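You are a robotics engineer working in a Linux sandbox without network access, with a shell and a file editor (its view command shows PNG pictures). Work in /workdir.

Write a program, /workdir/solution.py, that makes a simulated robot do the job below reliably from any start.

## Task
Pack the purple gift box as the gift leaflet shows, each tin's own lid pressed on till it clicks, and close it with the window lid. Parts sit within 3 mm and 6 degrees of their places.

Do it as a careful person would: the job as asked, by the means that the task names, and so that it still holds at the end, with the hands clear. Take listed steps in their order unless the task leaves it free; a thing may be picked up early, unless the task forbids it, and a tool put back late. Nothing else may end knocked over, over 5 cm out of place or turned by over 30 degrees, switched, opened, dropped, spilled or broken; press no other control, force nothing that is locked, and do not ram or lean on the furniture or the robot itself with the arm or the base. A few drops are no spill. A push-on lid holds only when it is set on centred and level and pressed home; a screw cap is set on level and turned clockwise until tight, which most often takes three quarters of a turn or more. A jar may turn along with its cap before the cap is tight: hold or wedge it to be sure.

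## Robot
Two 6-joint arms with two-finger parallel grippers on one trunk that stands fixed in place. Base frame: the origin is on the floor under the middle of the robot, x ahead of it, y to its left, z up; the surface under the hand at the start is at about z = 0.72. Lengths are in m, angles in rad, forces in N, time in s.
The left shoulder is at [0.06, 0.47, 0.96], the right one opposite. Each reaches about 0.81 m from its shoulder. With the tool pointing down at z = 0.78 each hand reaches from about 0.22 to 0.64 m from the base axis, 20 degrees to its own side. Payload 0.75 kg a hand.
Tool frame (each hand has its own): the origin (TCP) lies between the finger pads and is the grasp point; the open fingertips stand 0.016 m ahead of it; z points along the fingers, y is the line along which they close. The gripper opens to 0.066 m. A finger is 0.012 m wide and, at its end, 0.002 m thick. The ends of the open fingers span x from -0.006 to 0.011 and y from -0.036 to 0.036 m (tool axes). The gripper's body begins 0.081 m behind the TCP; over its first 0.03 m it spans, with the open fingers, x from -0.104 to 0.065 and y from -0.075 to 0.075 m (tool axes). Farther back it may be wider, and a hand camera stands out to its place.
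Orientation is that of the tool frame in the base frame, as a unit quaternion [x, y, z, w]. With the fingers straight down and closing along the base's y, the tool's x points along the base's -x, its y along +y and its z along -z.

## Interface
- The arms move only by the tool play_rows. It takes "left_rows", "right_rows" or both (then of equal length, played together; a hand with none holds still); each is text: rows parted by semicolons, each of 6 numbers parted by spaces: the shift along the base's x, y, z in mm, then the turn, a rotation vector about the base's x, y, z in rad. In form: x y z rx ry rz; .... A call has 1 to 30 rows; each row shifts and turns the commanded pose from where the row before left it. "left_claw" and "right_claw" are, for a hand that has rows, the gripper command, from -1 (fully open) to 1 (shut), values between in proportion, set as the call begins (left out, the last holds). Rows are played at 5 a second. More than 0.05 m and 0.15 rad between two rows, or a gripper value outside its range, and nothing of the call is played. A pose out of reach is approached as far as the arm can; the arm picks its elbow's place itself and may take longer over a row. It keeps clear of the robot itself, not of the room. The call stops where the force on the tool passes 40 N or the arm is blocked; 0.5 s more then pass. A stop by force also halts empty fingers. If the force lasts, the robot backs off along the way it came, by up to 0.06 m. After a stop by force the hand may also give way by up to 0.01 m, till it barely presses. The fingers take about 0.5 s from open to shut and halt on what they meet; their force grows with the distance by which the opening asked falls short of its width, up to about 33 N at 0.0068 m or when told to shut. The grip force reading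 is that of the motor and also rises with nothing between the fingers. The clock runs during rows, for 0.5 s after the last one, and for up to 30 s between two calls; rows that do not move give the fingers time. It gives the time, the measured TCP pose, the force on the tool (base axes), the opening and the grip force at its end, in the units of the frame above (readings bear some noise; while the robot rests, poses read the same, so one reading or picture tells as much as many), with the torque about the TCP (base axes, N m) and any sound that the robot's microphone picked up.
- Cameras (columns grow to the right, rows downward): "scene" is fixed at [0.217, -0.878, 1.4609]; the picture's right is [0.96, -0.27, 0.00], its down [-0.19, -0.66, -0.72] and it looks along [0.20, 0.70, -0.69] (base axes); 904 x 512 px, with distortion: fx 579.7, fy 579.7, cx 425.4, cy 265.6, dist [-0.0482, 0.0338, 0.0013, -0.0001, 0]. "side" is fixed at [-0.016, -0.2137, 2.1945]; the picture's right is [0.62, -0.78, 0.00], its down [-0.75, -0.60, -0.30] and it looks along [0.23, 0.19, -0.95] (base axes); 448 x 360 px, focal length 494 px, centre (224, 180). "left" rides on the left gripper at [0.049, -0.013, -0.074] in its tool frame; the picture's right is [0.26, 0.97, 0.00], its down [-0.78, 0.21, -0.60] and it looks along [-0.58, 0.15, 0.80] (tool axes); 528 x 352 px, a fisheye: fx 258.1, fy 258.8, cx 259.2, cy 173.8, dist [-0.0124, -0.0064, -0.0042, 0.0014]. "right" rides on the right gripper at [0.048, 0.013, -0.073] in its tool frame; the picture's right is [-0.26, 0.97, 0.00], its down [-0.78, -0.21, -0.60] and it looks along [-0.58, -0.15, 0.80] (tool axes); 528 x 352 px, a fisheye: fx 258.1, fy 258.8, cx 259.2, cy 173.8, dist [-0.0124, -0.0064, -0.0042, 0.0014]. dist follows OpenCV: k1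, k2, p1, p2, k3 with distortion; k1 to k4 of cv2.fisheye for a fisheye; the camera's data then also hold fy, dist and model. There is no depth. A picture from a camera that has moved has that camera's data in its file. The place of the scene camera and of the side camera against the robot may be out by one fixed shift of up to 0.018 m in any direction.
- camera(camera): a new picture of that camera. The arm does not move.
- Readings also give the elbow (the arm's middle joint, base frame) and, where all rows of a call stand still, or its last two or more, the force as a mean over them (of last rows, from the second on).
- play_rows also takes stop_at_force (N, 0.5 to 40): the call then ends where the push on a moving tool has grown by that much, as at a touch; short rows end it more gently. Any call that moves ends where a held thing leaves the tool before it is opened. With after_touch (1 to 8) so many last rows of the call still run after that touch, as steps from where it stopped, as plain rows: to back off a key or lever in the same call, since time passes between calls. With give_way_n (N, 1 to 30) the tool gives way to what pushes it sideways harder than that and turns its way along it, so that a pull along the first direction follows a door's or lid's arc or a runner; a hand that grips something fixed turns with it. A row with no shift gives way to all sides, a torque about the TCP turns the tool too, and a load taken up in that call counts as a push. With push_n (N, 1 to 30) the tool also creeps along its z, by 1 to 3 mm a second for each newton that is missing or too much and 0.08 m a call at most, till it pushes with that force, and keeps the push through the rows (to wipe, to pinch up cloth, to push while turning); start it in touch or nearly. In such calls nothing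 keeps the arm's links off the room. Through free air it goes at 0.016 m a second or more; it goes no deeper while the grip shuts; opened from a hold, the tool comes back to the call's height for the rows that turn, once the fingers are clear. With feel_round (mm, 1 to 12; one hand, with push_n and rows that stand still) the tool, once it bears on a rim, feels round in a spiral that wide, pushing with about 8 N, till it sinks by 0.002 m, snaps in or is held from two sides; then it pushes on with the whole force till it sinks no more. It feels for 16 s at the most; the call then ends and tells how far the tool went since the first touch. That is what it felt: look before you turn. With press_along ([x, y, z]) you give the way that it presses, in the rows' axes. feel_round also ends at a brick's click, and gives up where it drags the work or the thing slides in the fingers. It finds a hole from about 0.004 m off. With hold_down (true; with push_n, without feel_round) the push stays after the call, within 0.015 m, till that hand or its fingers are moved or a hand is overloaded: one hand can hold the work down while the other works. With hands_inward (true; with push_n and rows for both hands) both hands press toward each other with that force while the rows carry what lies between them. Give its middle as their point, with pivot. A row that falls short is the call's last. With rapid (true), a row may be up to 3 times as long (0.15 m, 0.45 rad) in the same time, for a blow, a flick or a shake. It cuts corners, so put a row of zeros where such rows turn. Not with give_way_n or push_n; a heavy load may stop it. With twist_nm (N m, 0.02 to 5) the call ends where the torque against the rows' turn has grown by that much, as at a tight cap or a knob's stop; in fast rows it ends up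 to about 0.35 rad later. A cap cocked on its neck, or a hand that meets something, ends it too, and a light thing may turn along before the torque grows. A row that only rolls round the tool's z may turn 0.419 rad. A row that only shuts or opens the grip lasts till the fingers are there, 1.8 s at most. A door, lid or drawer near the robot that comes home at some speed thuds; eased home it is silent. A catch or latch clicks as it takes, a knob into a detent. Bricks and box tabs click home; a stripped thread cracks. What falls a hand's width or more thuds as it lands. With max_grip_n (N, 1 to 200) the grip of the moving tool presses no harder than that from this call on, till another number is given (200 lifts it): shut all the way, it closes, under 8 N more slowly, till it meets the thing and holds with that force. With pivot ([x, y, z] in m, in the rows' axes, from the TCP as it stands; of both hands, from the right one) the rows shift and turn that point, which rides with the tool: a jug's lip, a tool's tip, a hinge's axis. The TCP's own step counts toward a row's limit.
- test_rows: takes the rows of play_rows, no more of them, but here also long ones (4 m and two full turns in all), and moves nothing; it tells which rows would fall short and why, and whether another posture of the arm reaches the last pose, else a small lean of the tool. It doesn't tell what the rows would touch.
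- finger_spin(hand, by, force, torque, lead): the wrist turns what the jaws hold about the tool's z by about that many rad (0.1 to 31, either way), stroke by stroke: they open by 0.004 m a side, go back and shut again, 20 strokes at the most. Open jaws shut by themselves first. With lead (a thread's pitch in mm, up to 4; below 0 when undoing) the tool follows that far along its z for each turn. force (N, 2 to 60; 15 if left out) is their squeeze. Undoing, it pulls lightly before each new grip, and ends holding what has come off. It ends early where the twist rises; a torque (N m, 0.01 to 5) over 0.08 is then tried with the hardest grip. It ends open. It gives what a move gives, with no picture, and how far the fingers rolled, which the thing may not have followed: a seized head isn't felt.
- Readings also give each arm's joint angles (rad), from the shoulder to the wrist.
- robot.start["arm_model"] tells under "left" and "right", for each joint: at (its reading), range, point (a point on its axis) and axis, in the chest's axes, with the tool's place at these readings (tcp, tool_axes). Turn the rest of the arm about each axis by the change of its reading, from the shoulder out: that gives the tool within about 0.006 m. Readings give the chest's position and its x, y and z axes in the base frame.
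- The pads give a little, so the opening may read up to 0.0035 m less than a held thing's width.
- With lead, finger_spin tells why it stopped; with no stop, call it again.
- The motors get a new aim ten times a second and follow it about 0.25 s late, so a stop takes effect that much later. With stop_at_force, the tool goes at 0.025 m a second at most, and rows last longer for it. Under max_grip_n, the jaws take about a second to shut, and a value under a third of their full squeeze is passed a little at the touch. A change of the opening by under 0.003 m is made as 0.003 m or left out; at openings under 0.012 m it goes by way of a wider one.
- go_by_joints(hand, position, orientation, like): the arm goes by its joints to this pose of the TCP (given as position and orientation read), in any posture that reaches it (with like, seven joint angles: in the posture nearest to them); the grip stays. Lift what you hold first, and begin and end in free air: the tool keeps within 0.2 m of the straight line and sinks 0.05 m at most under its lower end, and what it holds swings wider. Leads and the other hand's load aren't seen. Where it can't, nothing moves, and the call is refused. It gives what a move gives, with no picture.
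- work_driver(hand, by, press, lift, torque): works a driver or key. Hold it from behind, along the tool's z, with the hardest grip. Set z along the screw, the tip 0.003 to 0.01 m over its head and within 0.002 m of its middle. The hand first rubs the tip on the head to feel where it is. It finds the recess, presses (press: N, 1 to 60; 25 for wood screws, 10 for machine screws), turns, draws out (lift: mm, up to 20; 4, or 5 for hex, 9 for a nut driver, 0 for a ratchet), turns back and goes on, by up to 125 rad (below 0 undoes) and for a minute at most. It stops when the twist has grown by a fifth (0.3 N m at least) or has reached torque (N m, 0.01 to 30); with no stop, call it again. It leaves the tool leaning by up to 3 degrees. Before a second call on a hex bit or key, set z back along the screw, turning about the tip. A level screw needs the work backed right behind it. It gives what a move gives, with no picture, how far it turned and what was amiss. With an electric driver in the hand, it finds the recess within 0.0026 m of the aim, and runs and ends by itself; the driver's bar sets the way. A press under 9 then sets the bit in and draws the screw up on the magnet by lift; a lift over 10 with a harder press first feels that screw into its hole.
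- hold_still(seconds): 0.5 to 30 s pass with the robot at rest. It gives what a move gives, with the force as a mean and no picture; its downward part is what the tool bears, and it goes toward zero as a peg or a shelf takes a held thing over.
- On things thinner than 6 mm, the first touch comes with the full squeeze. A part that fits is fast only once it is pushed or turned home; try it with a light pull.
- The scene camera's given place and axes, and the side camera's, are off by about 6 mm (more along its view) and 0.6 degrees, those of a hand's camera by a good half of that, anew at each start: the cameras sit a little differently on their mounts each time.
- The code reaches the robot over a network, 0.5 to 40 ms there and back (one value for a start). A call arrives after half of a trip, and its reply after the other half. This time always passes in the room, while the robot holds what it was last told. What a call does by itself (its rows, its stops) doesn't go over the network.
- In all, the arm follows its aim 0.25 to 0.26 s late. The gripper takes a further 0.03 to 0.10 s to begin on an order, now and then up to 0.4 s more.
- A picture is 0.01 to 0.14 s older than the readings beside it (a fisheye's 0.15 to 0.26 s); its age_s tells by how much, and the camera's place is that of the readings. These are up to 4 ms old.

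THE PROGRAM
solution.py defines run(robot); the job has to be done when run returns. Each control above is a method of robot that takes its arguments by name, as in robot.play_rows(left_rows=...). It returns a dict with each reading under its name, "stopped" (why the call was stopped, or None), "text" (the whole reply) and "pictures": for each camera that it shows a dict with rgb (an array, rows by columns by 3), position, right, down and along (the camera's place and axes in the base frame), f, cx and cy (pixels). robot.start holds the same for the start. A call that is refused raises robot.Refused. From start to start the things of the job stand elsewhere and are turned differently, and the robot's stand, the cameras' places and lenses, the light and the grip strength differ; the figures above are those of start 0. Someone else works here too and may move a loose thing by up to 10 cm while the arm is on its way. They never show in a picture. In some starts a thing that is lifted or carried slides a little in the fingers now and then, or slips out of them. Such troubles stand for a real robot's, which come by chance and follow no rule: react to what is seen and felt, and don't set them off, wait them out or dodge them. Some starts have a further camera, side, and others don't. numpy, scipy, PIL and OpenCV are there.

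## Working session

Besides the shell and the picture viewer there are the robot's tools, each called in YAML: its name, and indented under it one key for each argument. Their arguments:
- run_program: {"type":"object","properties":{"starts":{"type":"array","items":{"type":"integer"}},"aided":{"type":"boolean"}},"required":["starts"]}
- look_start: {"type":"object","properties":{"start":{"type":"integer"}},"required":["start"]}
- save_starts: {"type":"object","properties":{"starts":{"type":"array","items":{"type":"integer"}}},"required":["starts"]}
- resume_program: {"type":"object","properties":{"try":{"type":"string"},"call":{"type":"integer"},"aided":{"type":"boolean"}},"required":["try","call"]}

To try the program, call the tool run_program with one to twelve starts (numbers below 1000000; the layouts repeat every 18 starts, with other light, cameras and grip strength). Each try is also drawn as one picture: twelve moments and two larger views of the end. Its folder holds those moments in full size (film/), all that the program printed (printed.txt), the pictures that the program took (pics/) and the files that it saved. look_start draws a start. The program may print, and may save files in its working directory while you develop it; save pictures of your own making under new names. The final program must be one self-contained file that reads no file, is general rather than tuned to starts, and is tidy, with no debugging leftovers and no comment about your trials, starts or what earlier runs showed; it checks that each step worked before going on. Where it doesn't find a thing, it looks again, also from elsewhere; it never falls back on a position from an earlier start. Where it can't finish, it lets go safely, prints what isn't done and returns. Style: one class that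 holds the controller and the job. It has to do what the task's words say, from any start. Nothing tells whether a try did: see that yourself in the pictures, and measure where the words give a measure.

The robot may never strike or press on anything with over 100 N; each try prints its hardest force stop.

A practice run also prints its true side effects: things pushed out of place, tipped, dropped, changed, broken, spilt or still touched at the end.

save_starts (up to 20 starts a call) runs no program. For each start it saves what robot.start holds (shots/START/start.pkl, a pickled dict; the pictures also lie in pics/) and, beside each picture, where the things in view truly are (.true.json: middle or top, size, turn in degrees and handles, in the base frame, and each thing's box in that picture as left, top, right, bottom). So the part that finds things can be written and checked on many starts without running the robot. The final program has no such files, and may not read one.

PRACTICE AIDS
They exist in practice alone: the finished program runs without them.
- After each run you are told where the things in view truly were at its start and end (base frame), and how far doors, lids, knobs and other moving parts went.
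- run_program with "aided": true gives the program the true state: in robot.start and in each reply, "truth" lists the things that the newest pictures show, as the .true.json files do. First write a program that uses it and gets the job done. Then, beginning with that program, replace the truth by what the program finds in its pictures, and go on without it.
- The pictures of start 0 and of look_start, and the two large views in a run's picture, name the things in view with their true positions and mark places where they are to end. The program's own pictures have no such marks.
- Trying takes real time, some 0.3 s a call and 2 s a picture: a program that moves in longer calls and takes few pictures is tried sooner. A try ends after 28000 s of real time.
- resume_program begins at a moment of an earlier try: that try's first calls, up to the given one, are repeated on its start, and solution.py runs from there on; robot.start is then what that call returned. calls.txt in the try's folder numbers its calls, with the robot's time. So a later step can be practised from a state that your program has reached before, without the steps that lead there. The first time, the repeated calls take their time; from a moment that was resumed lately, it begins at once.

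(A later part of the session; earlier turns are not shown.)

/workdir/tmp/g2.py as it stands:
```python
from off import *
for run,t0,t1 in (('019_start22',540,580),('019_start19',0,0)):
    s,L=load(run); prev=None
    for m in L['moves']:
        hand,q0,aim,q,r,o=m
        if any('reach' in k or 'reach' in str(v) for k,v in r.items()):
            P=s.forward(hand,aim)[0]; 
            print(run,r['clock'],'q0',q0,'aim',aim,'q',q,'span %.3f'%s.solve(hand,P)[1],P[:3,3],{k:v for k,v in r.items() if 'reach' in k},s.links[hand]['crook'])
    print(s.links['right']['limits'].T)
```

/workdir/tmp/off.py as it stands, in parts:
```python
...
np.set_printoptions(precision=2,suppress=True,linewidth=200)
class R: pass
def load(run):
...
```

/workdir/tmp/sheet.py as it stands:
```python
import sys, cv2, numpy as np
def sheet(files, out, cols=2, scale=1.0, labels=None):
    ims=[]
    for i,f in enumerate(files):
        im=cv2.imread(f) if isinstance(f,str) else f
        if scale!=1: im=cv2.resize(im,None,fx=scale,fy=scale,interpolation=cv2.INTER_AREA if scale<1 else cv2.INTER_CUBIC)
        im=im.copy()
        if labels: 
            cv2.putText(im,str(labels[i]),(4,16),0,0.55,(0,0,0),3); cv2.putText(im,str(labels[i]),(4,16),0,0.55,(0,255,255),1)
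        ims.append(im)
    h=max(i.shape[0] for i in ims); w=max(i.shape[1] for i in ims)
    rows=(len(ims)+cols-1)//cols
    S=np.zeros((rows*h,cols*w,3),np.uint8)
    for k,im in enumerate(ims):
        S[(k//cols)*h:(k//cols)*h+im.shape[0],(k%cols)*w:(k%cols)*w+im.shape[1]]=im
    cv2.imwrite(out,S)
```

```bash
cd /workdir && cat src/f_plan.py src/g_handle.py
```

```text
    # ---------------------------------------------------------------- planning

    @staticmethod
    def hull(width):
        """Points on the outside of the fingers, and of the camera and the gripper's body (tool axes)."""
        finger = [[x * (0.006 + 0.15 * back), side * (width / 2 + y * (0.002 + 0.5 * back)), TIP - back]
                  for back in (0, 0.004, 0.008, 0.014, 0.022, 0.034, 0.05)
                  for x in (-1, 0, 1) for y in (0, 1) for side in (-1, 1)]
        body = [[x, y, -0.079] for x in np.linspace(-0.104, 0.066, 7) for y in np.linspace(-0.075, 0.075, 6)]
        camera = [[x, y, -0.066] for x in (0.035, 0.066) for y in (-0.03, 0, 0.03)]
        return np.array(finger), np.array(body + camera)

    def obstacles(self, but=(), walls=True, scenery=True):
        """What stands about, as upright cylinders: x, y, radius, top."""
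        rows = [[*apply(part["pose"], part["shape"].height / 2 * UP)[:2], part["shape"].radius,
                 apply(part["pose"], part["shape"].height * UP)[2]]
                for part in self.parts if part["pose"] is not None and not any(part is other for other in but)]
        corners = np.array([[-1, -1, 0], [1, -1, 0], [1, 1, 0], [-1, 1, 0]])
        if walls:
            rows += [[x, y, 0.002, z + WALL[2] + 0.0015] for x, y, z in apply(self.box, polygon(corners * WALL, 30))]
        if self.cover is not None and not self.holds_cover():
            rows += [[x, y, 0.01, z] for x, y, z in apply(self.cover, polygon(corners * (np.array(COVER) - 0.008), 10))]
            rows += [[x, y, 0.015, z + 0.022] for x, y, z in apply(self.cover, [[x, 0, 0] for x in (-0.03, 0, 0.03)])]
        return np.array(rows + (list(self.scenery) if scenery else [])).reshape(-1, 4)

    def hindrance(self, hand, tool, hull, obstacles):
        """How awkward a pose is, by reach and by what the hand comes near; above 1 it won't do."""
        slack = min(self.slack(hand, tool), self.slack(hand, lifted(tool, 0.03)))
        if slack < 0:
            return 3.0 - slack
        fingers, body = (apply(tool, points) for points in hull)
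        cost = 0.6 * max(0, 1 - slack / 0.03) ** 2 + max(0, (STAND + 0.01 - body[:, 0].min()) / 0.03) ** 2
        distances = np.linalg.norm(obstacles[:, :2] - tool[:2, 3], axis=1) - obstacles[:, 2]
        for points, room, span in ((fingers, 0.004, 0.09), (body, 0.015, 0.18)):
            near = obstacles[(distances < span) & (obstacles[:, 3] > points[:, 2].min() - room)]
            beside = np.linalg.norm(points[:, None, :2] - near[:, :2], axis=2) - near[:, 2]
            gap = np.maximum(beside, points[:, None, 2] - near[:, 3]).min(initial=room)
            cost += 0.8 * (1 - gap / room) ** 2
        return cost

    @staticmethod
    def gape(shape):
        return min(OPEN, 2 * shape.radius + 0.014)

    @staticmethod
    def grasp_pose(shape, pose, yaw, lean):
        """The tool's pose with its fingertips on a part."""
        axes = turn(np.cross(UP, pose[:3, 2])) @ attitude(yaw, lean)
        pinch = apply(pose, (shape.tips + 0.005 + 0.003 * abs(lean)) * UP)
        return frame(axes, pinch - (TIP - 0.005) * axes[:, 2])

    def stack(self, part):
        """A part together with the packed one that it goes into or onto."""
        return [part] + [other for other in self.packed() if other["pocket"] == part["pocket"] and other is not part]

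    def seat_for(self, part):
        """Where a part belongs (box frame), and how far it sinks from the rim to get there."""
        for base in self.stack(part)[1:]:
            return lifted(base["seat"], part["shape"].rise), base["shape"].height - part["shape"].rise
        return flat(*POCKETS[part["pocket"], :2], FLOOR), -FLOOR

    def best_grasp(self, hand, part, pose, lean, width):
        """The least awkward way to have the fingers on a part at this pose and lean: cost and yaw."""
        obstacles, hull, options = self.obstacles(self.stack(part)), self.hull(width), []
        for swing in np.arange(-13, 14) * 0.2:
            yaw = self.bearing(hand, pose[:3, 3]) + swing
            cost = self.hindrance(hand, self.grasp_pose(part["shape"], pose, yaw, lean), hull, obstacles)
            again = sum(abs(wrap(yaw - tried)) < 0.5 for tried in part["tried"])
            askew = abs(pose[:2, 2] @ [np.cos(yaw), np.sin(yaw)])
            options.append((cost + 0.04 * abs(swing) + 0.1 * again + askew, yaw))
        return min(options)

    def plan_move(self, hand, part, source, target, leans):
        """Cost, hand, yaw and lean of the best grasp that takes a part from one pose to another."""
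        shape, options = part["shape"], [(9.0, hand, 0.0, 0.0)]
        for lean in leans:
            if self.distance(hand, [source[:3, 3], target[:3, 3]]).max() < 0.605 + 0.2 * abs(lean):
                taking, yaw = self.best_grasp(hand, part, source, lean, self.gape(shape))
                leaving = self.best_grasp(hand, part, target, lean, 2 * shape.radius + 0.005)[0]
                options.append((max(taking, leaving) + 0.3 * min(taking, leaving) + 0.6 * abs(lean), hand, yaw, lean))
        return min(options)

    def strain(self, hand, points):
        """A rough cost of working at these places: nothing when near, 1 at the end of the arm's reach."""
        far = np.maximum(self.distance(hand, points) - 0.56, 0) / 0.1
        return np.minimum(far ** 2, 9) + (np.maximum(STAND + 0.09 - np.asarray(points)[..., 0], 0) / 0.04) ** 2

    def free_spots(self, part, hands):
        """Flat and empty places to put a part down, those that suit the hands best first."""
        shape = part["shape"]
        spots = plane(flat(*MAP[:2], TABLE), *MAP[2:4], 0.015).reshape(-1, 3)
        mat, table, other = self.ground_at(spots).T
        things = self.obstacles([part], scenery=False)
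        room = np.linalg.norm(spots[:, None, :2] - things[:, :2], axis=2) - things[:, 2] - shape.radius
        room = (room - 0.5 * (things[:, 3] - TABLE)).min(1)
        good = (np.abs(mat) > shape.radius + 0.007) & (table > shape.radius + 0.012) & (other < -0.1) & (room > 0.006)
        for pose in [self.box] + ([] if self.cover is None else [self.cover]):
            good &= beyond(pose, FLANGE, spots) > 0
        costs = sum(self.strain(hand, spots) for hand in hands) + 10 * np.maximum(0.03 - room, 0)
        costs += 0.5 * np.linalg.norm(spots - self.box[:3, 3], axis=1)
        chosen = []
        for spot in (spots + np.outer(mat > 0, MAT * UP))[good][np.argsort(costs[good])]:
            if len(chosen) < 3 and all(np.linalg.norm(spot - other) > 0.04 for other in chosen):
                chosen.append(spot)
        return [flat(*spot) for spot in chosen]

    def plan_part(self, part):
        """The next leg of a part's way into the box: hand, yaw, lean and, unless it goes straight there, a spot."""
        source, target = part["pose"], self.box @ self.seat_for(part)[0]
        options = [self.plan_move(hand, part, source, target, LEANS) + (None,) for hand in HANDS]
        if min(option[0] for option in options) > 0.7:
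            first = min(HANDS, key=lambda hand: self.distance(hand, source[:3, 3]))
            for second in HANDS:
                for spot in self.free_spots(part, (first, second)) if self.strain(second, target[:3, 3]) < 2 else ():
                    there = self.plan_move(first, part, source, spot, LEANS + (0.55, 0.7))
                    onward = self.plan_move(second, part, spot, target, LEANS)[0]
                    options.append((0.4 + 0.5 * there[0] + onward,) + there[1:] + (spot,))
        best = min(options, key=lambda option: option[0])
        self.note("plan", part["name"], "%.2f" % best[0], best[1], "yaw %.2f lean %.2f" % best[2:4],
                  None if best[4] is None else best[4][:3, 3] * 1000, [round(option[0], 2) for option in options])
        if best[0] > 3:
            raise RuntimeError("the %s is out of reach" % part["name"])
        return best[1:]

    def plan_release(self, hand, part, held, target):
        """Cost and pose of the held part at the target, turned about its axis as suits the hand best."""
        obstacles, hull, options = self.obstacles(self.stack(part)), self.hull(2 * part["shape"].radius + 0.005), []
        for spin in np.arange(48) * np.pi / 24:
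            pose = target @ flat(0, 0, 0, spin)
            tool = pose @ inverse(held)
            cost = self.hindrance(hand, tool, hull, obstacles)
            options.append((cost + 0.04 * abs(self.solve(hand, tool)[0][5]), pose))
        return min(options, key=lambda option: option[0])

    @staticmethod
    def knot_grasp(flip, lean):
        """The tool's pose on the knot of the bow, in the window lid's frame."""
        axes = attitude(flip, lean)
        return frame(axes, 0.01 * UP - (TIP - 0.006) * axes[:, 2])

    def knot_cost(self, hand, cover, lean):
        """Cost and side of holding the window lid at a pose, leaning along its ribbon."""
        options = []
        for flip in (0, np.pi):
            tool = cover @ self.knot_grasp(flip, lean)
            slack = min(self.slack(hand, tool), self.slack(hand, lifted(tool, 0.04)))
            options.append((min(3, max(0, 1 - slack / 0.015) ** 2 * 0.6) + 3 * (slack < 0), flip))
        return min(options)

    def station_cost(self, box):
        """How hard the rest of the job is with the box at this pose; the step at hand counts most."""
        loose = [part for part in self.parts if part["seat"] is None and part["pose"] is not None]
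        sides = [min(HANDS, key=lambda hand: self.distance(hand, part["pose"][:3, 3])) for part in loose]
        pockets = apply(box, POCKETS * [1, 1, 0])
        strains = {hand: self.strain(hand, pockets) for hand in HANDS}
        cost = 0.0
        for part, side in zip(loose, sides):
            effort = min(strains[hand][part["pocket"]] + 0.8 * (hand != side) for hand in HANDS)
            cost += effort * (1.0 if side == sides[0] else 0.4)
        hand = min(HANDS, key=lambda hand: self.distance(hand, self.cover[:3, 3]))
        closed = box @ flat(0, 0, FLANGE[2] + COVER[2])
        closing = min(self.knot_cost(hand, closed, lean)[0] + 2.5 * lean for lean in KNOT_LEANS)
        return cost + closing * (0.5 if loose else 2.0)

    def way_is_free(self, goal):
        """Whether the box can slide to a pose, past the mats and the parts and short of the table's edge."""
        outline = np.r_[rectangle(*FLANGE[:2], count=8)[0], [[x * FLANGE[0], y * FLANGE[1], 0] for x in (-1, 1) for y in (-1, 1)]]
        things = self.obstacles(self.packed(), walls=False)
        step, margins = difference(goal, self.box), []
        for share in np.linspace(0, 1, 6):
            pose = nudged(self.box, step * share)
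            mat, table, _ = self.ground_at(apply(pose, outline)).T
            gap = (beyond(pose, FLANGE, things[:, :3]) - things[:, 2]).min(initial=1)
            margins.append([-mat.max() - 0.007, table.min() + 0.012, gap - 0.012])
        return (np.array(margins) >= np.minimum(margins[0], 0) - 0.0005).all()

    def plan_station(self):
        """A place to slide the box to, if that makes the rest of the job enough easier."""
        present = self.station_cost(self.box)
        if present < 1.0:
            return None
        options = []
        for x in np.arange(-0.2, 0.061, 0.01):
            for y in np.arange(-0.1, 0.101, 0.01):
                for yaw in (0, -0.12, 0.12, -0.25, 0.25, -0.4, 0.4):
                    goal = nudged(self.box, np.array([x, y, 0, 0, 0, yaw]))
                    if self.ground_at(apply(goal, rectangle(*WALL[:2], count=2)[0]))[:, 0].max() < 0 and self.way_is_free(goal):
                        options.append((self.station_cost(goal) + 0.9 + 3 * np.hypot(x, y) + abs(yaw), len(options), goal))
        cost, _, goal = min(options, default=(present, 0, None))
        self.note("station %.2f -> %.2f of %d" % (present, cost, len(options)))
        return goal if cost < present else None

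    def plan_pinch(self, goal):
        """The hand and its pose, in the box's frame, for pinching the wall and sliding the box to the goal."""
        obstacles, hull, options = self.obstacles(walls=False), self.hull(0.018), []
        ahead = self.obstacles(self.packed(), walls=False)
        for point, outward in zip(*rectangle(0.1053, 0.0803, 0.003, 15)):
            if abs(point[0]) > 0.092 and abs(point[1]) > 0.068:
                continue
            for side in (np.pi / 2, -np.pi / 2):
                for lean in (0, 0.2, 0.4):
                    axes = attitude(np.arctan2(outward[1], outward[0]) + side, lean)
                    pinch = frame(axes, point + 0.007 * np.sin(lean) * UP - TIP * axes[:, 2])
                    lever = np.abs(np.cross(apply(self.box, point) - self.box[:3, 3], goal[:3, 3] - self.box[:3, 3])[2])
                    for hand in HANDS:
                        cost = max(self.hindrance(hand, self.box @ pinch, hull, obstacles),
                                   self.hindrance(hand, goal @ pinch, hull, ahead))
                        options.append((cost + lean + 20 * lever + 0.1 * (hand != self.working), len(options), hand, pinch))
        cost, _, hand, pinch = min(options)
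        self.note("pinch %.2f" % cost, hand, pinch[:3, 3] * 1000, difference(goal, self.box) * 1000)
        if cost > 2:
            raise RuntimeError("the box can't be taken hold of")
        return hand, pinch
    # ---------------------------------------------------------------- handling the parts

    def lose(self, part, spot):
        """Forgets a part's pose, so that it is looked for about the spot."""
        part.update(pose=None, seat=None, last=np.array(spot[:3]))

    def take(self, hand, part, yaw, lean):
        """Looks at a part from close by, grips it and lifts it."""
        shape = part["shape"]
        above = shape.height - shape.tips
        self.use(hand)
        self.grip(hand, self.gape(shape), rows=1)
        for _ in range(3):
            grasp = self.grasp_pose(shape, part["pose"], yaw, lean)
            self.travel(hand, lifted(grasp, above + 0.02))
            pose, score = self.measure_part(self.look(hand), shape, part["pose"][:3, 3], 0.02)
            self.note("seen", difference(pose, part["pose"]) * 1000, "foot %.1f tilt %.2f score %.2f" % (
                (pose[2, 3] - TABLE) * 1000, tilt_of(pose), score))
            self.mark(shape, pose)
            if score < 0.28:
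                self.lose(part, part["pose"][:3, 3])
                raise RuntimeError("the %s isn't where it was" % part["name"])
            change, part["pose"] = difference(pose, part["pose"]), pose
            if np.linalg.norm(change[:2]) < 0.006 and np.linalg.norm(change[3:]) < 0.12:
                break
            yaw = self.best_grasp(hand, part, pose, lean, self.gape(shape))[1]
        grasp = self.grasp_pose(shape, pose, yaw, lean)
        part["tried"].append(yaw)
        if abs(difference(grasp, self.tool(hand))[5]) > 0.15:
            self.travel(hand, lifted(grasp, above + 0.02))
        self.move(hand, lifted(grasp, above + 0.004), 0.01)
        self.move(hand, grasp, 0.005, learn=False)
        self.note("at grasp", difference(self.tool(hand), grasp) * 1000, self.reading[hand + "_force"])
        width = self.grip(hand, 0, shape.grip, 6)
        self.note("width %.1f" % (width * 1000))
        if not -0.008 < width - 2 * shape.radius < 0.003:
            self.lose(part, pose[:3, 3])
            raise RuntimeError("the fingers missed the %s" % part["name"])
        held = inverse(self.tool(hand)) @ pose
        held = frame(turn(np.cross(held[:3, 2], held[:3, 2] * [1, 0, 1])) @ held[:3, :3], held[:3, 3] * [1, 0, 1])
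        self.load = dict(part=part, held=held)
        self.check_load(hand, 0.12)
        self.move(hand, lifted(self.tool(hand), 0.02))

    def check_load(self, hand, doubt=0.08):
        """Measures how the part sits in the fingers; gives the picture."""
        shape, view = self.load["part"]["shape"], self.look(hand)
        if view["opening"] < 2 * shape.radius - 0.008:
            raise RuntimeError("the %s has slipped out" % self.load["part"]["name"])
        held, score = self.measure_held(view, shape, self.load["held"], doubt)
        self.note("  held", difference(held, self.load["held"]) * 1000, "%.2f" % score)
        self.mark(shape, view["tool"] @ held)
        self.load["held"] = held
        return view

    def bring(self, hand, target, height):
        """Carries the held part to a height over a target; gives the part's pose at the target."""
        part, held = self.load["part"], self.load["held"]
        cost, pose = self.plan_release(hand, part, held, target)
        self.note("release %.2f" % cost)
        if cost > 2.5:
            raise RuntimeError("the %s can't be brought to its place in this grasp" % part["name"])
        self.travel(hand, lifted(pose @ inverse(held), height))
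        return pose

    def let_go(self, hand, pose):
        """Opens the fingers a little and draws them back till they are above all that is near."""
        part, self.load = self.load["part"], None
        part["pose"] = pose
        self.grip(hand, 2 * part["shape"].radius + 0.005, rows=4)
        tool = self.tool(hand)
        height = self.skyline(hand, tool, tool) + TIP + 0.025 - tool[2, 3]
        self.move(hand, self.drawn_in(hand, frame(tool[:3, :3], tool[:3, 3] + height * tool[:3, 2] / tool[2, 2])))

    def set_down(self, hand, spot):
        """Puts the held part on a free spot."""
        pose = self.bring(hand, spot, 0.018)
        self.check_load(hand)
        self.move(hand, lifted(pose @ inverse(self.load["held"]), 0.005), 0.005)
        self.sink(hand, 0.015)
        self.let_go(hand, spot)

    def hover(self, hand, seat, height):
        """Holds the part over its seat and measures both it and the box; gives the tool's pose for seating it."""
        tallest = max([part["seat"][2, 3] + part["shape"].height for part in self.packed()], default=0)
        level = max(height, tallest + 0.006 - seat[2, 3])
        for _ in range(5):
            pose = self.bring(hand, self.box @ seat, level)
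            view = self.check_load(hand)
            box = self.refit_box(view)
            if box is None:
                self.revisit_box(hand)
                continue
            goal = frame(pose[:3, :3], (box @ seat)[:3, 3]) @ inverse(self.load["held"])
            change, level = difference(lifted(goal, height), view["tool"]), height
            if np.linalg.norm(change[:2]) < 0.008 and change[2] > -0.012 and np.linalg.norm(change[3:]) < 0.1:
                return goal
        raise RuntimeError("the %s can't be held steady over its place" % self.load["part"]["name"])

    def insert(self, hand):
        """Lowers the held part into its seat, lets go once it is past the rim, and makes sure that it sits."""
        part = self.load["part"]
        shape = part["shape"]
        seat, rim = self.seat_for(part)
        entry = 0.005 if shape is LID else 0.0025
        for _ in range(3):
            goal = self.hover(hand, seat, rim + 0.022)
            self.move(hand, lifted(goal, rim + 0.011), 0.004)
            self.move(hand, lifted(goal, rim + 0.003), 0.003, learn=False)
            self.note("  -1", difference(self.tool(hand), lifted(goal, rim)) * 1000, self.reading[hand + "_force"])
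            self.sink(hand, rim + 0.008, lifted(goal, rim - entry - 0.001))
            self.check_load(hand, 0.02)
            pose = inverse(self.box @ seat) @ self.tool(hand) @ self.load["held"]
            depth = rim - pose[2, 3] - shape.radius * max(0, tilt_of(pose) - 0.03)
            self.note("  depth %.1f" % (depth * 1000), pose[:3, 3] * 1000, "%.2f" % tilt_of(pose))
            if depth > entry:
                break
            self.move(hand, lifted(self.tool(hand), 0.015), 0.005)
        self.let_go(hand, self.box @ seat)
        self.check_seat(hand, part, seat, rim)

    def check_seat(self, hand, part, seat, rim):
        """Looks at a part from two sides; counts it as packed if it sits level and all the way down."""
        sights = []
        for roll in (0.0, -1.3 * np.sign(self.joints(hand)[5])):
            if roll:
                self.follow(hand, [self.joints(hand) + roll * np.eye(6)[5]], rest=1, **{hand + "_claw": -1.0})
            view = self.look(hand)
            box = self.refit_box(view)
            sights.append((view, self.box if box is None else box))
        misfit, pose = self.measure_seated(sights, part, seat, rim)
        self.mark(part["shape"], self.box @ pose)
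        self.note("SEAT", part["name"], "%.2f" % misfit, "%.2f" % self.detail[0], self.detail[1:], self.really(part, seat))
        if misfit > 0.06:
            part["pose"] = self.box @ pose
            raise RuntimeError("the %s doesn't sit in its place" % part["name"])
        part["seat"] = seat @ flat(*np.clip((pose - seat)[:2, 3] / 2, -0.0005, 0.0005), 0)
        self.move_box(self.box)

    def press(self, part):
        """Presses a lid home with the shut fingers, till it clicks."""
        top = apply(part["pose"], LID.height * UP)
        obstacles, hull, options = self.obstacles(self.stack(part)), self.hull(0), []
        for hand in HANDS:
            for lean in LEANS:
                axes = attitude(self.bearing(hand, top), lean)
                tool = frame(axes, top - TIP * axes[:, 2] + 0.006 * np.sin(abs(lean)) * UP)
                cost = self.hindrance(hand, tool, hull, obstacles) + abs(lean) + 0.3 * (hand != self.working)
                options.append((cost, len(options), hand, tool))
        cost, _, hand, tool = min(options)
        if cost > 2.5:
            raise RuntimeError("the %s is out of reach" % part["name"])
        self.use(hand)
        self.grip(hand, 0, rows=1)
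        self.travel(hand, lifted(tool, 0.025))
        if self.refit_box(self.look(hand)) is None:
            raise RuntimeError("the box isn't where it was")
        tool = nudged(tool, np.r_[apply(part["pose"], LID.height * UP) - top, 0, 0, 0])
        self.move(hand, lifted(tool, 0.007), 0.005)
        lead = self.aim[hand] - self.joints(hand)
        aim, clicks, force = self.tool(hand), self.clicks, np.zeros(3)
        while self.clicks == clicks and np.linalg.norm(force) < 35 and aim[2, 3] > tool[2, 3] - 0.05:
            drift = difference(self.tool(hand), tool)
            if force[2] > 18 and drift[2] > 0.0065:
                break
            aim = nudged(aim, np.r_[-0.4 * drift[:2], -np.clip((37 - force[2]) / 5000, 0.001, 0.003), 0, 0, 0])
            self.play(hand, [self.joints_for(hand, aim) + lead])
            force = np.array(self.reading[hand + "_force"])
            self.note("   press %.1f" % ((tool[2, 3] - aim[2, 3]) * 1000), difference(self.tool(hand), tool)[:3] * 1000, force)
        self.move(hand, lifted(tool, 0.04), 0.01)
        part["pressed"] = self.clicks > clicks
        if not part["pressed"]:
            part["seat"] = None
            raise RuntimeError("the %s didn't click" % part["name"])

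    def station_box(self):
        """Slides the box by its wall to where the arms can do the next steps well."""
        for _ in range(2):
            goal = self.plan_station()
            if goal is None:
                return
            hand, pinch = self.plan_pinch(goal)
            self.use(hand)
            self.grip(hand, 0.016, rows=1)
            self.travel(hand, lifted(self.box @ pinch, 0.04))
            box = self.refit_box(self.look(hand))
            if box is None:
                raise RuntimeError("the box isn't where it was")
            self.move(hand, lifted(box @ pinch, 0.012), 0.01)
            self.move(hand, box @ pinch, 0.004, learn=False)
            self.note("pinch at", difference(self.tool(hand), box @ pinch) * 1000, self.reading[hand + "_force"])
            self.grip(hand, 0, 25, 6)
            self.note("pinched", self.reading[hand + "_opening"])
            pinch, step = inverse(self.box) @ self.tool(hand), difference(goal, self.box)
            way = [lifted(nudged(self.box, step * share) @ pinch, 0.0015) for share in np.linspace(0.1, 1, 10)]
            self.follow(hand, [self.joints_for(hand, pose) for pose in way], 0.01, 1, learn=False)
            self.move_box(self.tool(hand) @ inverse(pinch))
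            self.grip(hand, 0.016, rows=4)
            self.rise(hand, TABLE + 0.09)
            self.grip(hand, OPEN, rows=1)
            self.revisit_box(hand)
            self.note("dragged", difference(self.box, goal) * 1000)
```

```bash
cd /workdir && cat src/h_cover.py src/i_job.py
```

```text
    # ---------------------------------------------------------------- the window lid

    def fit_cover(self, view, guesses, spread, reaches):
        """The window lid's pose in a picture, or None if it isn't near any of the guesses."""
        fits = [self.fit_edges(view, self.cover_edges, guess, firmness(spread, guess[:3, :3]), reaches) for guess in guesses]
        pose, _, fitting, seen = max(fits, key=lambda fit: fit[2])
        self.note("  cover", fitting, seen, difference(pose, guesses[0]) * 1000)
        self.mark(None, pose)
        return pose if fitting >= max(18, 0.45 * seen) else None

    def sight_cover(self):
        """Measures the window lid from above, after looking about for it if it has moved."""
        for _ in range(3):
            hand = self.nearest_hand(self.cover[:3, 3])
            self.use(hand)
            self.grip(hand, OPEN, rows=1)
            self.travel(hand, self.viewpoint(hand, self.cover[:3, 3], 0.22, leans=(-0.1, 0.05, 0.2, 0.35)))
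            level = flat(*self.cover[:2, 3], TABLE + MAT + COVER[2], yaw_of(self.cover))
            guesses = [self.cover, level, lifted(level, 0.02), lifted(level, 0.04)]
            guesses += [nudged(level, np.r_[0.02 * UP, 0.18 * axis]) for axis in ring(8)]
            pose = self.fit_cover(self.look(hand), guesses, [0.02, 0.02, 0.01, 0.06, 0.06, 0.1], (14, 10, 7, 5, 3, 2, 2))
            if pose is not None:
                self.cover = pose
                return
            self.search_cover(self.look_about(self.cover[:3, 3]))
        raise RuntimeError("the window lid is not to be seen")

    def box_is_covered(self):
        return self.cover is not None and np.linalg.norm((self.cover - self.box)[:2, 3]) < 0.16

    def plan_cover(self, hand, cover):
        """Cost, lean and sides of the best hold on the knot that takes the window lid from a pose onto the box."""
        closed, options = self.box @ flat(0, 0, FLANGE[2] + COVER[2]), []
        for lean in KNOT_LEANS:
            (taking, here), (leaving, there) = self.knot_cost(hand, cover, lean), self.knot_cost(hand, closed, lean)
            options.append((taking + leaving + lean, lean, here, there))
        return min(options)

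    def pull_cover(self, hand):
        """Hooks the shut fingers behind the bow and draws the window lid within reach."""
        away = self.cover[:3, 1] * [1, 1, 0]
        away *= np.sign(away @ (self.cover[:3, 3] - self.links[hand]["shoulder"]))
        options = []
        for length in np.arange(0.03, 0.14, 0.01):
            goal = nudged(self.cover, np.r_[-length * away, 0, 0, 0])
            outline = apply(goal, rectangle(*COVER[:2])[0])
            if beyond(self.box, FLANGE, outline).min() > 0.01 and self.ground_at(outline)[:, 1].min() > 0:
                options.append((self.plan_cover(hand, goal)[0] + 2 * length, length))
        cost, length = min(options, default=(9, 0))
        for lean in np.arange(0.2, 0.95, 0.05):
            axes = attitude(np.arctan2(away[1], away[0]), lean)
            hook = frame(axes, self.cover[:3, 3] + (0.019 + 0.012 * lean) * away + 0.011 * UP - TIP * axes[:, 2])
            if min(self.slack(hand, hook), self.slack(hand, lifted(hook, 0.04))) > 0.003:
                break
        self.note("pull", cost, length, lean, self.slack(hand, hook))
        if cost > 3 or self.slack(hand, hook) < 0:
            raise RuntimeError("the window lid is out of reach")
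        self.grip(hand, 0, rows=1)
        self.travel(hand, lifted(hook, 0.035))
        self.move(hand, lifted(hook, 0.02), 0.008)
        self.move(hand, hook, 0.005)
        self.move(hand, nudged(hook, np.r_[-(length + 0.005) * away, 0, 0, 0]), 0.008, learn=False)
        self.move(hand, nudged(self.tool(hand), np.r_[0.015 * away + 0.04 * UP, 0, 0, 0]))
        self.cover = nudged(self.cover, np.r_[-length * away, 0, 0, 0])
        self.grip(hand, OPEN, rows=1)

    def check_cover(self, hand):
        """Measures how the window lid sits in the fingers; gives the picture, with the lid's walls and bow blanked."""
        view = self.look(hand)
        if view["opening"] < RIBBON:
            raise RuntimeError("the window lid has slipped out")
        known = view["tool"] @ self.load["held"]
        for swings in ([0], [-0.2, -0.1, 0.1, 0.2]):
            guesses = [known @ frame(turn([0, swing, 0]), [-0.011 * swing, 0, 0]) for swing in swings]
            pose = self.fit_cover(view, guesses, [0.003, 0.002, 0.002, 0.02, 0.04, 0.03], (8, 6, 4, 3, 2, 2))
            if pose is not None:
                self.load["held"] = inverse(view["tool"]) @ pose
                break
        pose, corners = view["tool"] @ self.load["held"], np.array([[-1, -1, 1], [1, -1, 1], [1, 1, 1], [-1, 1, 1]])
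        walls = np.ones_like(view["free"])
        blank(walls, pixels(view, apply(pose, polygon(corners * (np.array(COVER) - 0.004) * [1, 1, -1], 20))), 1)
        view["free"] *= 1 - walls
        blank(view["free"], pixels(view, apply(pose, polygon(corners * [0.042, RIBBON, 0.02]))))
        blank(view["free"], pixels(view, apply(pose, polygon(corners * [COVER[0], RIBBON, 0]))))
        return view

    def take_cover(self, hand, grasp):
        self.grip(hand, 0.04, rows=1)
        self.travel(hand, lifted(self.cover @ grasp, 0.04))
        pose = self.fit_cover(self.look(hand), [self.cover], [0.003, 0.003, 0.002, 0.01, 0.01, 0.02], (7, 5, 3, 2, 2))
        if pose is None:
            raise RuntimeError("the window lid isn't where it was")
        self.cover = pose
        self.move(hand, lifted(pose @ grasp, 0.02), 0.01)
        self.move(hand, pose @ grasp, 0.004, learn=False)
        width = self.grip(hand, 0, 30, 6)
        self.note("knot", width, difference(self.tool(hand), pose @ grasp) * 1000)
        if abs(width - 2 * RIBBON) > 0.006:
            raise RuntimeError("the fingers missed the bow")
        self.load = dict(part=None, held=inverse(self.tool(hand)) @ pose)
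        self.check_cover(hand)
        self.move(hand, self.drawn_in(hand, lifted(self.tool(hand), 0.06)), 0.01)
        self.check_cover(hand)

    def release_cover(self, hand):
        self.cover, self.load = self.tool(hand) @ self.load["held"], None
        self.grip(hand, 0.04, rows=4)
        self.move(hand, self.drawn_in(hand, lifted(self.tool(hand), 0.05)))

    def lower_cover(self, hand, seat):
        """Brings the held window lid over the box, clear of the leaflet, and lets it down over the walls."""
        tool = self.tool(hand)
        inward = min(0, self.box[0, 3] + 0.02 - (tool @ self.load["held"])[0, 3])
        if inward < -0.01 and self.slack(hand, nudged(tool, np.r_[inward, np.zeros(5)])) > 0:
            self.move(hand, nudged(tool, np.r_[inward, np.zeros(5)]), 0.02)
        self.travel(hand, self.drawn_in(hand, lifted(self.box @ seat @ inverse(self.load["held"]), 0.06)))
        box = self.refit_box(self.check_cover(hand))
        if box is None:
            raise RuntimeError("the box isn't where it was")
        self.move(hand, lifted(box @ seat @ inverse(self.load["held"]), 0.05), 0.006)
        for _ in range(4):
            self.move(hand, lifted(box @ seat @ inverse(self.load["held"]), 0.032), 0.005)
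            again = self.refit_box(self.check_cover(hand))
            box = box if again is None else again
            goal = box @ seat @ inverse(self.load["held"])
            self.move(hand, lifted(goal, 0.025), 0.003)
            self.move(hand, lifted(goal, 0.019), 0.003, learn=False)
            self.note("  at 19", difference(self.tool(hand), lifted(goal, 0.019)) * 1000)
            self.sink(hand, 0.026, lifted(goal, 0.005))
            self.check_cover(hand)
            error = difference(self.tool(hand) @ self.load["held"], box @ seat)
            self.note("  down", error * 1000)
            if error[2] < 0.005 and np.linalg.norm(error[3:5]) < 0.06:
                return
        raise RuntimeError("the window lid doesn't go down over the box")

    def put_cover_back(self, hand):
        goal = self.cover_rest @ inverse(self.load["held"])
        options = [goal, self.cover_rest @ flat(0, 0, 0, np.pi) @ inverse(self.load["held"])]
        goal = max(options, key=lambda goal: min(self.slack(hand, goal), 0.001))
        self.travel(hand, self.drawn_in(hand, lifted(goal, 0.04)))
        self.move(hand, lifted(goal, 0.008), 0.006)
        self.sink(hand, 0.02)
        self.release_cover(hand)

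    def is_closed(self):
        """Whether the window lid, as last measured, sits level on the box's flange."""
        error = difference(self.cover, self.box @ flat(0, 0, FLANGE[2] + COVER[2]))
        turned = wrap(yaw_of(self.cover) - yaw_of(self.box), np.pi)
        self.note("closed?", error[:3] * 1000, tilt_of(self.cover), turned)
        return np.linalg.norm(error[:2]) < 0.015 and error[2] < 0.005 and tilt_of(self.cover) < 0.05 and abs(turned) < 0.12

    def close(self):
        """Puts the window lid on the box."""
        for _ in range(5):
            self.sight_cover()
            if self.is_closed():
                return
            if not self.box_is_covered():
                self.cover_rest = flat(*self.cover[:3, 3], yaw_of(self.cover))
                self.station_box()
            (cost, lean, here, there), hand = min((self.plan_cover(hand, self.cover), hand) for hand in HANDS)
            self.note("cover plan", cost, lean, here, there, hand)
            if cost > 2.5:
                hand = min(HANDS, key=lambda hand: self.distance(hand, self.cover[:3, 3]))
                self.use(hand)
                self.pull_cover(hand)
                continue
            self.use(hand)
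            self.take_cover(hand, self.knot_grasp(here, lean))
            self.lower_cover(hand, flat(0, 0, FLANGE[2] + COVER[2], there - here))
            self.release_cover(hand)
        raise RuntimeError("the window lid doesn't sit on the box")
    # ---------------------------------------------------------------- the job

    def survey(self):
        """Calibrates both arms on the box, and finds the parts, the window lid and the free ground."""
        self.ground = None
        for part in self.parts:
            part["pose"] = None
        for hand in HANDS:
            self.rebase(hand, self.home(hand))
            self.look(hand)
        views = []
        for hand in HANDS[::-1]:
            self.use(hand)
            if self.box is None:
                self.find_box(hand)
            else:
                self.revisit_box(hand)
            self.calibrate(hand)
            views += self.scan(hand)
        for view in views:
            view["tool"], view["pose"] = self.camera_pose(view)
        self.search_cover(views)
        if self.cover is None:
            raise RuntimeError("the window lid is not to be seen")
        self.map_ground(views)
        self.locate(views)
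        self.sort_metals(views + self.find_missing())

    def find_missing(self):
        """Looks for the parts whose place isn't known, about where they were last and then all over; gives the pictures."""
        views = []
        for part in self.parts:
            if part["pose"] is None and "last" in part:
                views += self.look_about(part["last"])
                self.locate(views, (*part["last"][:2], 0.18, 0.18))
        for hand in sorted(HANDS, key=lambda hand: hand != self.working):
            if any(part["pose"] is None for part in self.parts):
                self.use(hand)
                views += self.scan(hand)
                self.locate(views)
        for part in self.parts:
            if part["pose"] is None:
                raise RuntimeError("the %s is not to be seen" % part["name"])
        return views

    def pack(self, part):
        """Brings one part to its place, by way of a free spot where one grasp won't do."""
        self.find_missing()
        if part["seat"] is None:
            alike = [other for other in self.parts if other["name"] == part["name"] and other["seat"] is None]
            target = self.box @ self.seat_for(part)[0]
            nearest = min(alike, key=lambda other: np.linalg.norm((other["pose"] - target)[:2, 3]))
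            part["pose"], nearest["pose"] = nearest["pose"], part["pose"]
        for _ in range(4):
            if part["seat"] is None:
                self.review_station(part)
                hand, yaw, lean, spot = self.plan_part(part)
                self.take(hand, part, yaw, lean)
                if spot is None:
                    self.insert(hand)
                else:
                    self.set_down(hand, spot)
        if part["seat"] is None:
            raise RuntimeError("the %s can't be brought to the box" % part["name"])
        if part["shape"] is LID and not part["pressed"]:
            self.press(part)

    def review_station(self, part):
        """Thinks about the box's place again when the cups are done with or the box has been moved."""
        stage = part["shape"] in (CUP, REFILL)
        if self.station is None or self.station[0] != stage or np.linalg.norm((self.box - self.station[1])[:2, 3]) > 0.025:
            self.station_box()
            self.station = (stage, self.box)

    def inspect(self):
        """Looks over the packed box from two sides; gives the parts that don't sit in their places."""
        hand = self.nearest_hand(self.box[:3, 3])
        self.use(hand)
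        self.grip(hand, OPEN, rows=1)
        sights, amiss = [], []
        for swing in (-1.3, 1.3):
            self.travel(hand, self.viewpoint(hand, self.box[:3, 3], 0.2, swing, (-0.15, 0.0, 0.15)))
            view = self.look(hand)
            box = self.refit_box(view)
            if box is None:
                raise RuntimeError("the box isn't where it was")
            sights.append((view, box))
        for part in {part["pocket"]: part for part in self.packed()}.values():
            misfit, pose = self.measure_seated(sights, part, *self.seat_for(part))
            self.note("INSPECT", part["name"], "%.2f" % misfit, "%.2f" % self.detail[0], self.detail[1:])
            if misfit > 0.1:
                part.update(pose=self.box @ pose, seat=None)
                amiss.append(part)
        return amiss

    def free_hand(self):
        """Gets the working hand clear of everything, and empty."""
        hand = self.working
        part, tool = self.load and self.load["part"], self.tool(hand)
        if self.load and self.reading[hand + "_opening"] < (2 * part["shape"].radius - 0.008 if part else RIBBON):
            if part:
                self.lose(part, tool[:3, 3])
            else:
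                self.cover = flat(*tool[:2, 3], self.cover[2, 3], yaw_of(tool @ self.load["held"]))
            self.load = None
        if not self.load:
            self.grip(hand, self.reading[hand + "_opening"] + 0.008)
        self.rise(hand, self.skyline(hand, tool, tool) + self.hang(tool) + 0.03)
        self.rebase(hand)
        if self.holds_cover():
            self.put_cover_back(hand)
        elif self.load:
            spots = self.free_spots(part, [hand]) + [part["pose"]]
            self.set_down(hand, min(spots, key=lambda spot: self.plan_release(hand, part, self.load["held"], spot)[0]))
        self.grip(hand, OPEN, rows=1)

    def persist(self, step, *arguments):
        """Does a step; after a mishap, frees the hand, finds the box again and tries anew."""
        for attempt in range(ATTEMPTS):
            try:
                if attempt and self.working:
                    self.free_hand()
                    if self.ground is not None and not self.box_is_covered():
                        self.revisit_box(self.nearest_hand(self.box[:3, 3]))
                return step(*arguments)
            except self.mishaps as mishap:
                self.note("MISHAP", mishap)
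                print("Mishap:", mishap)
                last = mishap
        raise RuntimeError(last)

    def stand_down(self):
        """Puts down what is still held and parks the arms."""
        for _ in range(3):
            try:
                if self.load:
                    self.free_hand()
                return self.use(None)
            except self.mishaps as mishap:
                print("Mishap:", mishap)

    def work(self):
        try:
            self.persist(self.survey)
            todo = self.parts
            for _ in range(3):
                for part in todo:
                    self.persist(self.pack, part)
                todo = todo and self.persist(self.inspect)
            if todo:
                raise RuntimeError("not all parts sit in their places")
            self.persist(self.close)
            print("The box is packed and closed.")
        except RuntimeError as mishap:
            left = [part["name"] for part in self.parts
                    if part["seat"] is None or (part["shape"] is LID and not part["pressed"])]
            print("Stopped: %s. Not done: %s." % (mishap, ", ".join(left + ["window lid"])))
        self.stand_down()
```

```bash
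cd /workdir && sed -i 's/^class R: pass/class R: Refused=RuntimeError/' tmp/off.py && cd tmp && python3 g2.py
```

```text
019_start22 544.2 q0 [ 0.41  1.22  0.55 -0.01  0.81 -0.04] aim [ 0.41  1.29  0.45 -0.    0.83 -0.05] q [ 0.41  1.22  0.57 -0.01  0.78 -0.04] span 0.601 [ 0.71 -0.19  0.77] {'right hand out of reach, approached as far as the arm can': 'row 2 (row 2: joint 2 at its end (1 is at the shoulder); short by 0.011 m and 0.017 rad)'} 0.19582950797952603
019_start22 556.8 q0 [ 0.88  0.79  0.9  -0.01  1.57 -0.04] aim [ 0.3   1.39  0.37  0.37  1.13 -0.82] q [ 0.31  1.23  0.54  0.4   0.98 -0.89] span 0.604 [ 0.66 -0.21  0.72] {'right hand out of reach, approached as far as the arm can': 'row 14 (row 14: joint 2 at its end (1 is at the shoulder); short by 0.017 m and 0.052 rad)'} 0.19582950797952603
019_start22 569.1 q0 [ 0.88  0.77  0.93 -0.01  1.56 -0.04] aim [ 0.3   1.39  0.37  0.38  1.14 -0.82] q [ 0.3   1.23  0.53  0.41  0.99 -0.91] span 0.604 [ 0.66 -0.21  0.72] {'right hand out of reach, approached as far as the arm can': 'row 14 (row 14: joint 2 at its end (1 is at the shoulder); short by 0.018 m and 0.052 rad)'} 0.19582950797952603
019_start22 581.3 q0 [ 0.88  0.78  0.92 -0.01  1.55 -0.04] aim [ 0.3   1.38  0.37  0.38  1.13 -0.82] q [ 0.31  1.22  0.54  0.41  0.98 -0.9 ] span 0.604 [ 0.66 -0.21  0.72] {'right hand out of reach, approached as far as the arm can': 'row 14 (row 14: joint 2 at its end (1 is at the shoulder); short by 0.017 m and 0.052 rad)'} 0.19582950797952603
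019_start22 592.5 q0 [ 0.89  0.78  0.92 -0.01  1.55 -0.04] aim [ 0.3   1.39  0.37  0.37  1.14 -0.83] q [ 0.3   1.22  0.55  0.41  0.98 -0.91] span 0.604 [ 0.66 -0.22  0.72] {'right hand out of reach, approached as far as the arm can': 'row 14 (row 14: joint 2 at its end (1 is at the shoulder); short by 0.018 m and 0.052 rad)'} 0.19582950797952603
019_start22 604.8 q0 [ 0.88  0.78  0.92 -0.01  1.55 -0.04] aim [ 0.31  1.39  0.37  0.37  1.14 -0.83] q [ 0.31  1.22  0.52  0.4   0.99 -0.9 ] span 0.604 [ 0.66 -0.21  0.72] {'right hand out of reach, approached as far as the arm can': 'row 14 (row 14: joint 2 at its end (1 is at the shoulder); short by 0.027 m and 0.07 rad)'} 0.19582950797952603
019_start22 616.1 q0 [ 0.88  0.77  0.93 -0.01  1.54 -0.04] aim [ 0.3   1.39  0.37  0.38  1.14 -0.83] q [ 0.3   1.23  0.56  0.41  0.98 -0.91] span 0.604 [ 0.66 -0.21  0.72] {'right hand out of reach, approached as far as the arm can': 'row 14 (row 14: joint 2 at its end (1 is at the shoulder); short by 0.01 m and 0.035 rad)'} 0.19582950797952603
[[-3.05 -1.82  0.03 -3.05 -1.83 -3.05]
 [ 3.05  1.22  3.11  3.05  2.2   3.05]]
019_start19 581.3 q0 [ 0.39  1.22  0.51  0.33  1.56 -1.14] aim [ 0.4   1.39  0.37  0.33  1.65 -1.09] q [ 0.39  1.23  0.53  0.33  1.55 -1.15] span 0.604 [ 0.54 -0.2   0.72] {'right hand out of reach, approached as far as the arm can': 'row 2 (row 2: joint 2 at its end (1 is at the shoulder); short by 0.01 m and 0.017 rad)'} 0.19585050283685757
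[[-3.05 -1.82  0.03 -3.05 -1.83 -3.05]
 [ 3.05  1.22  3.11  3.05  2.2   3.05]]
```

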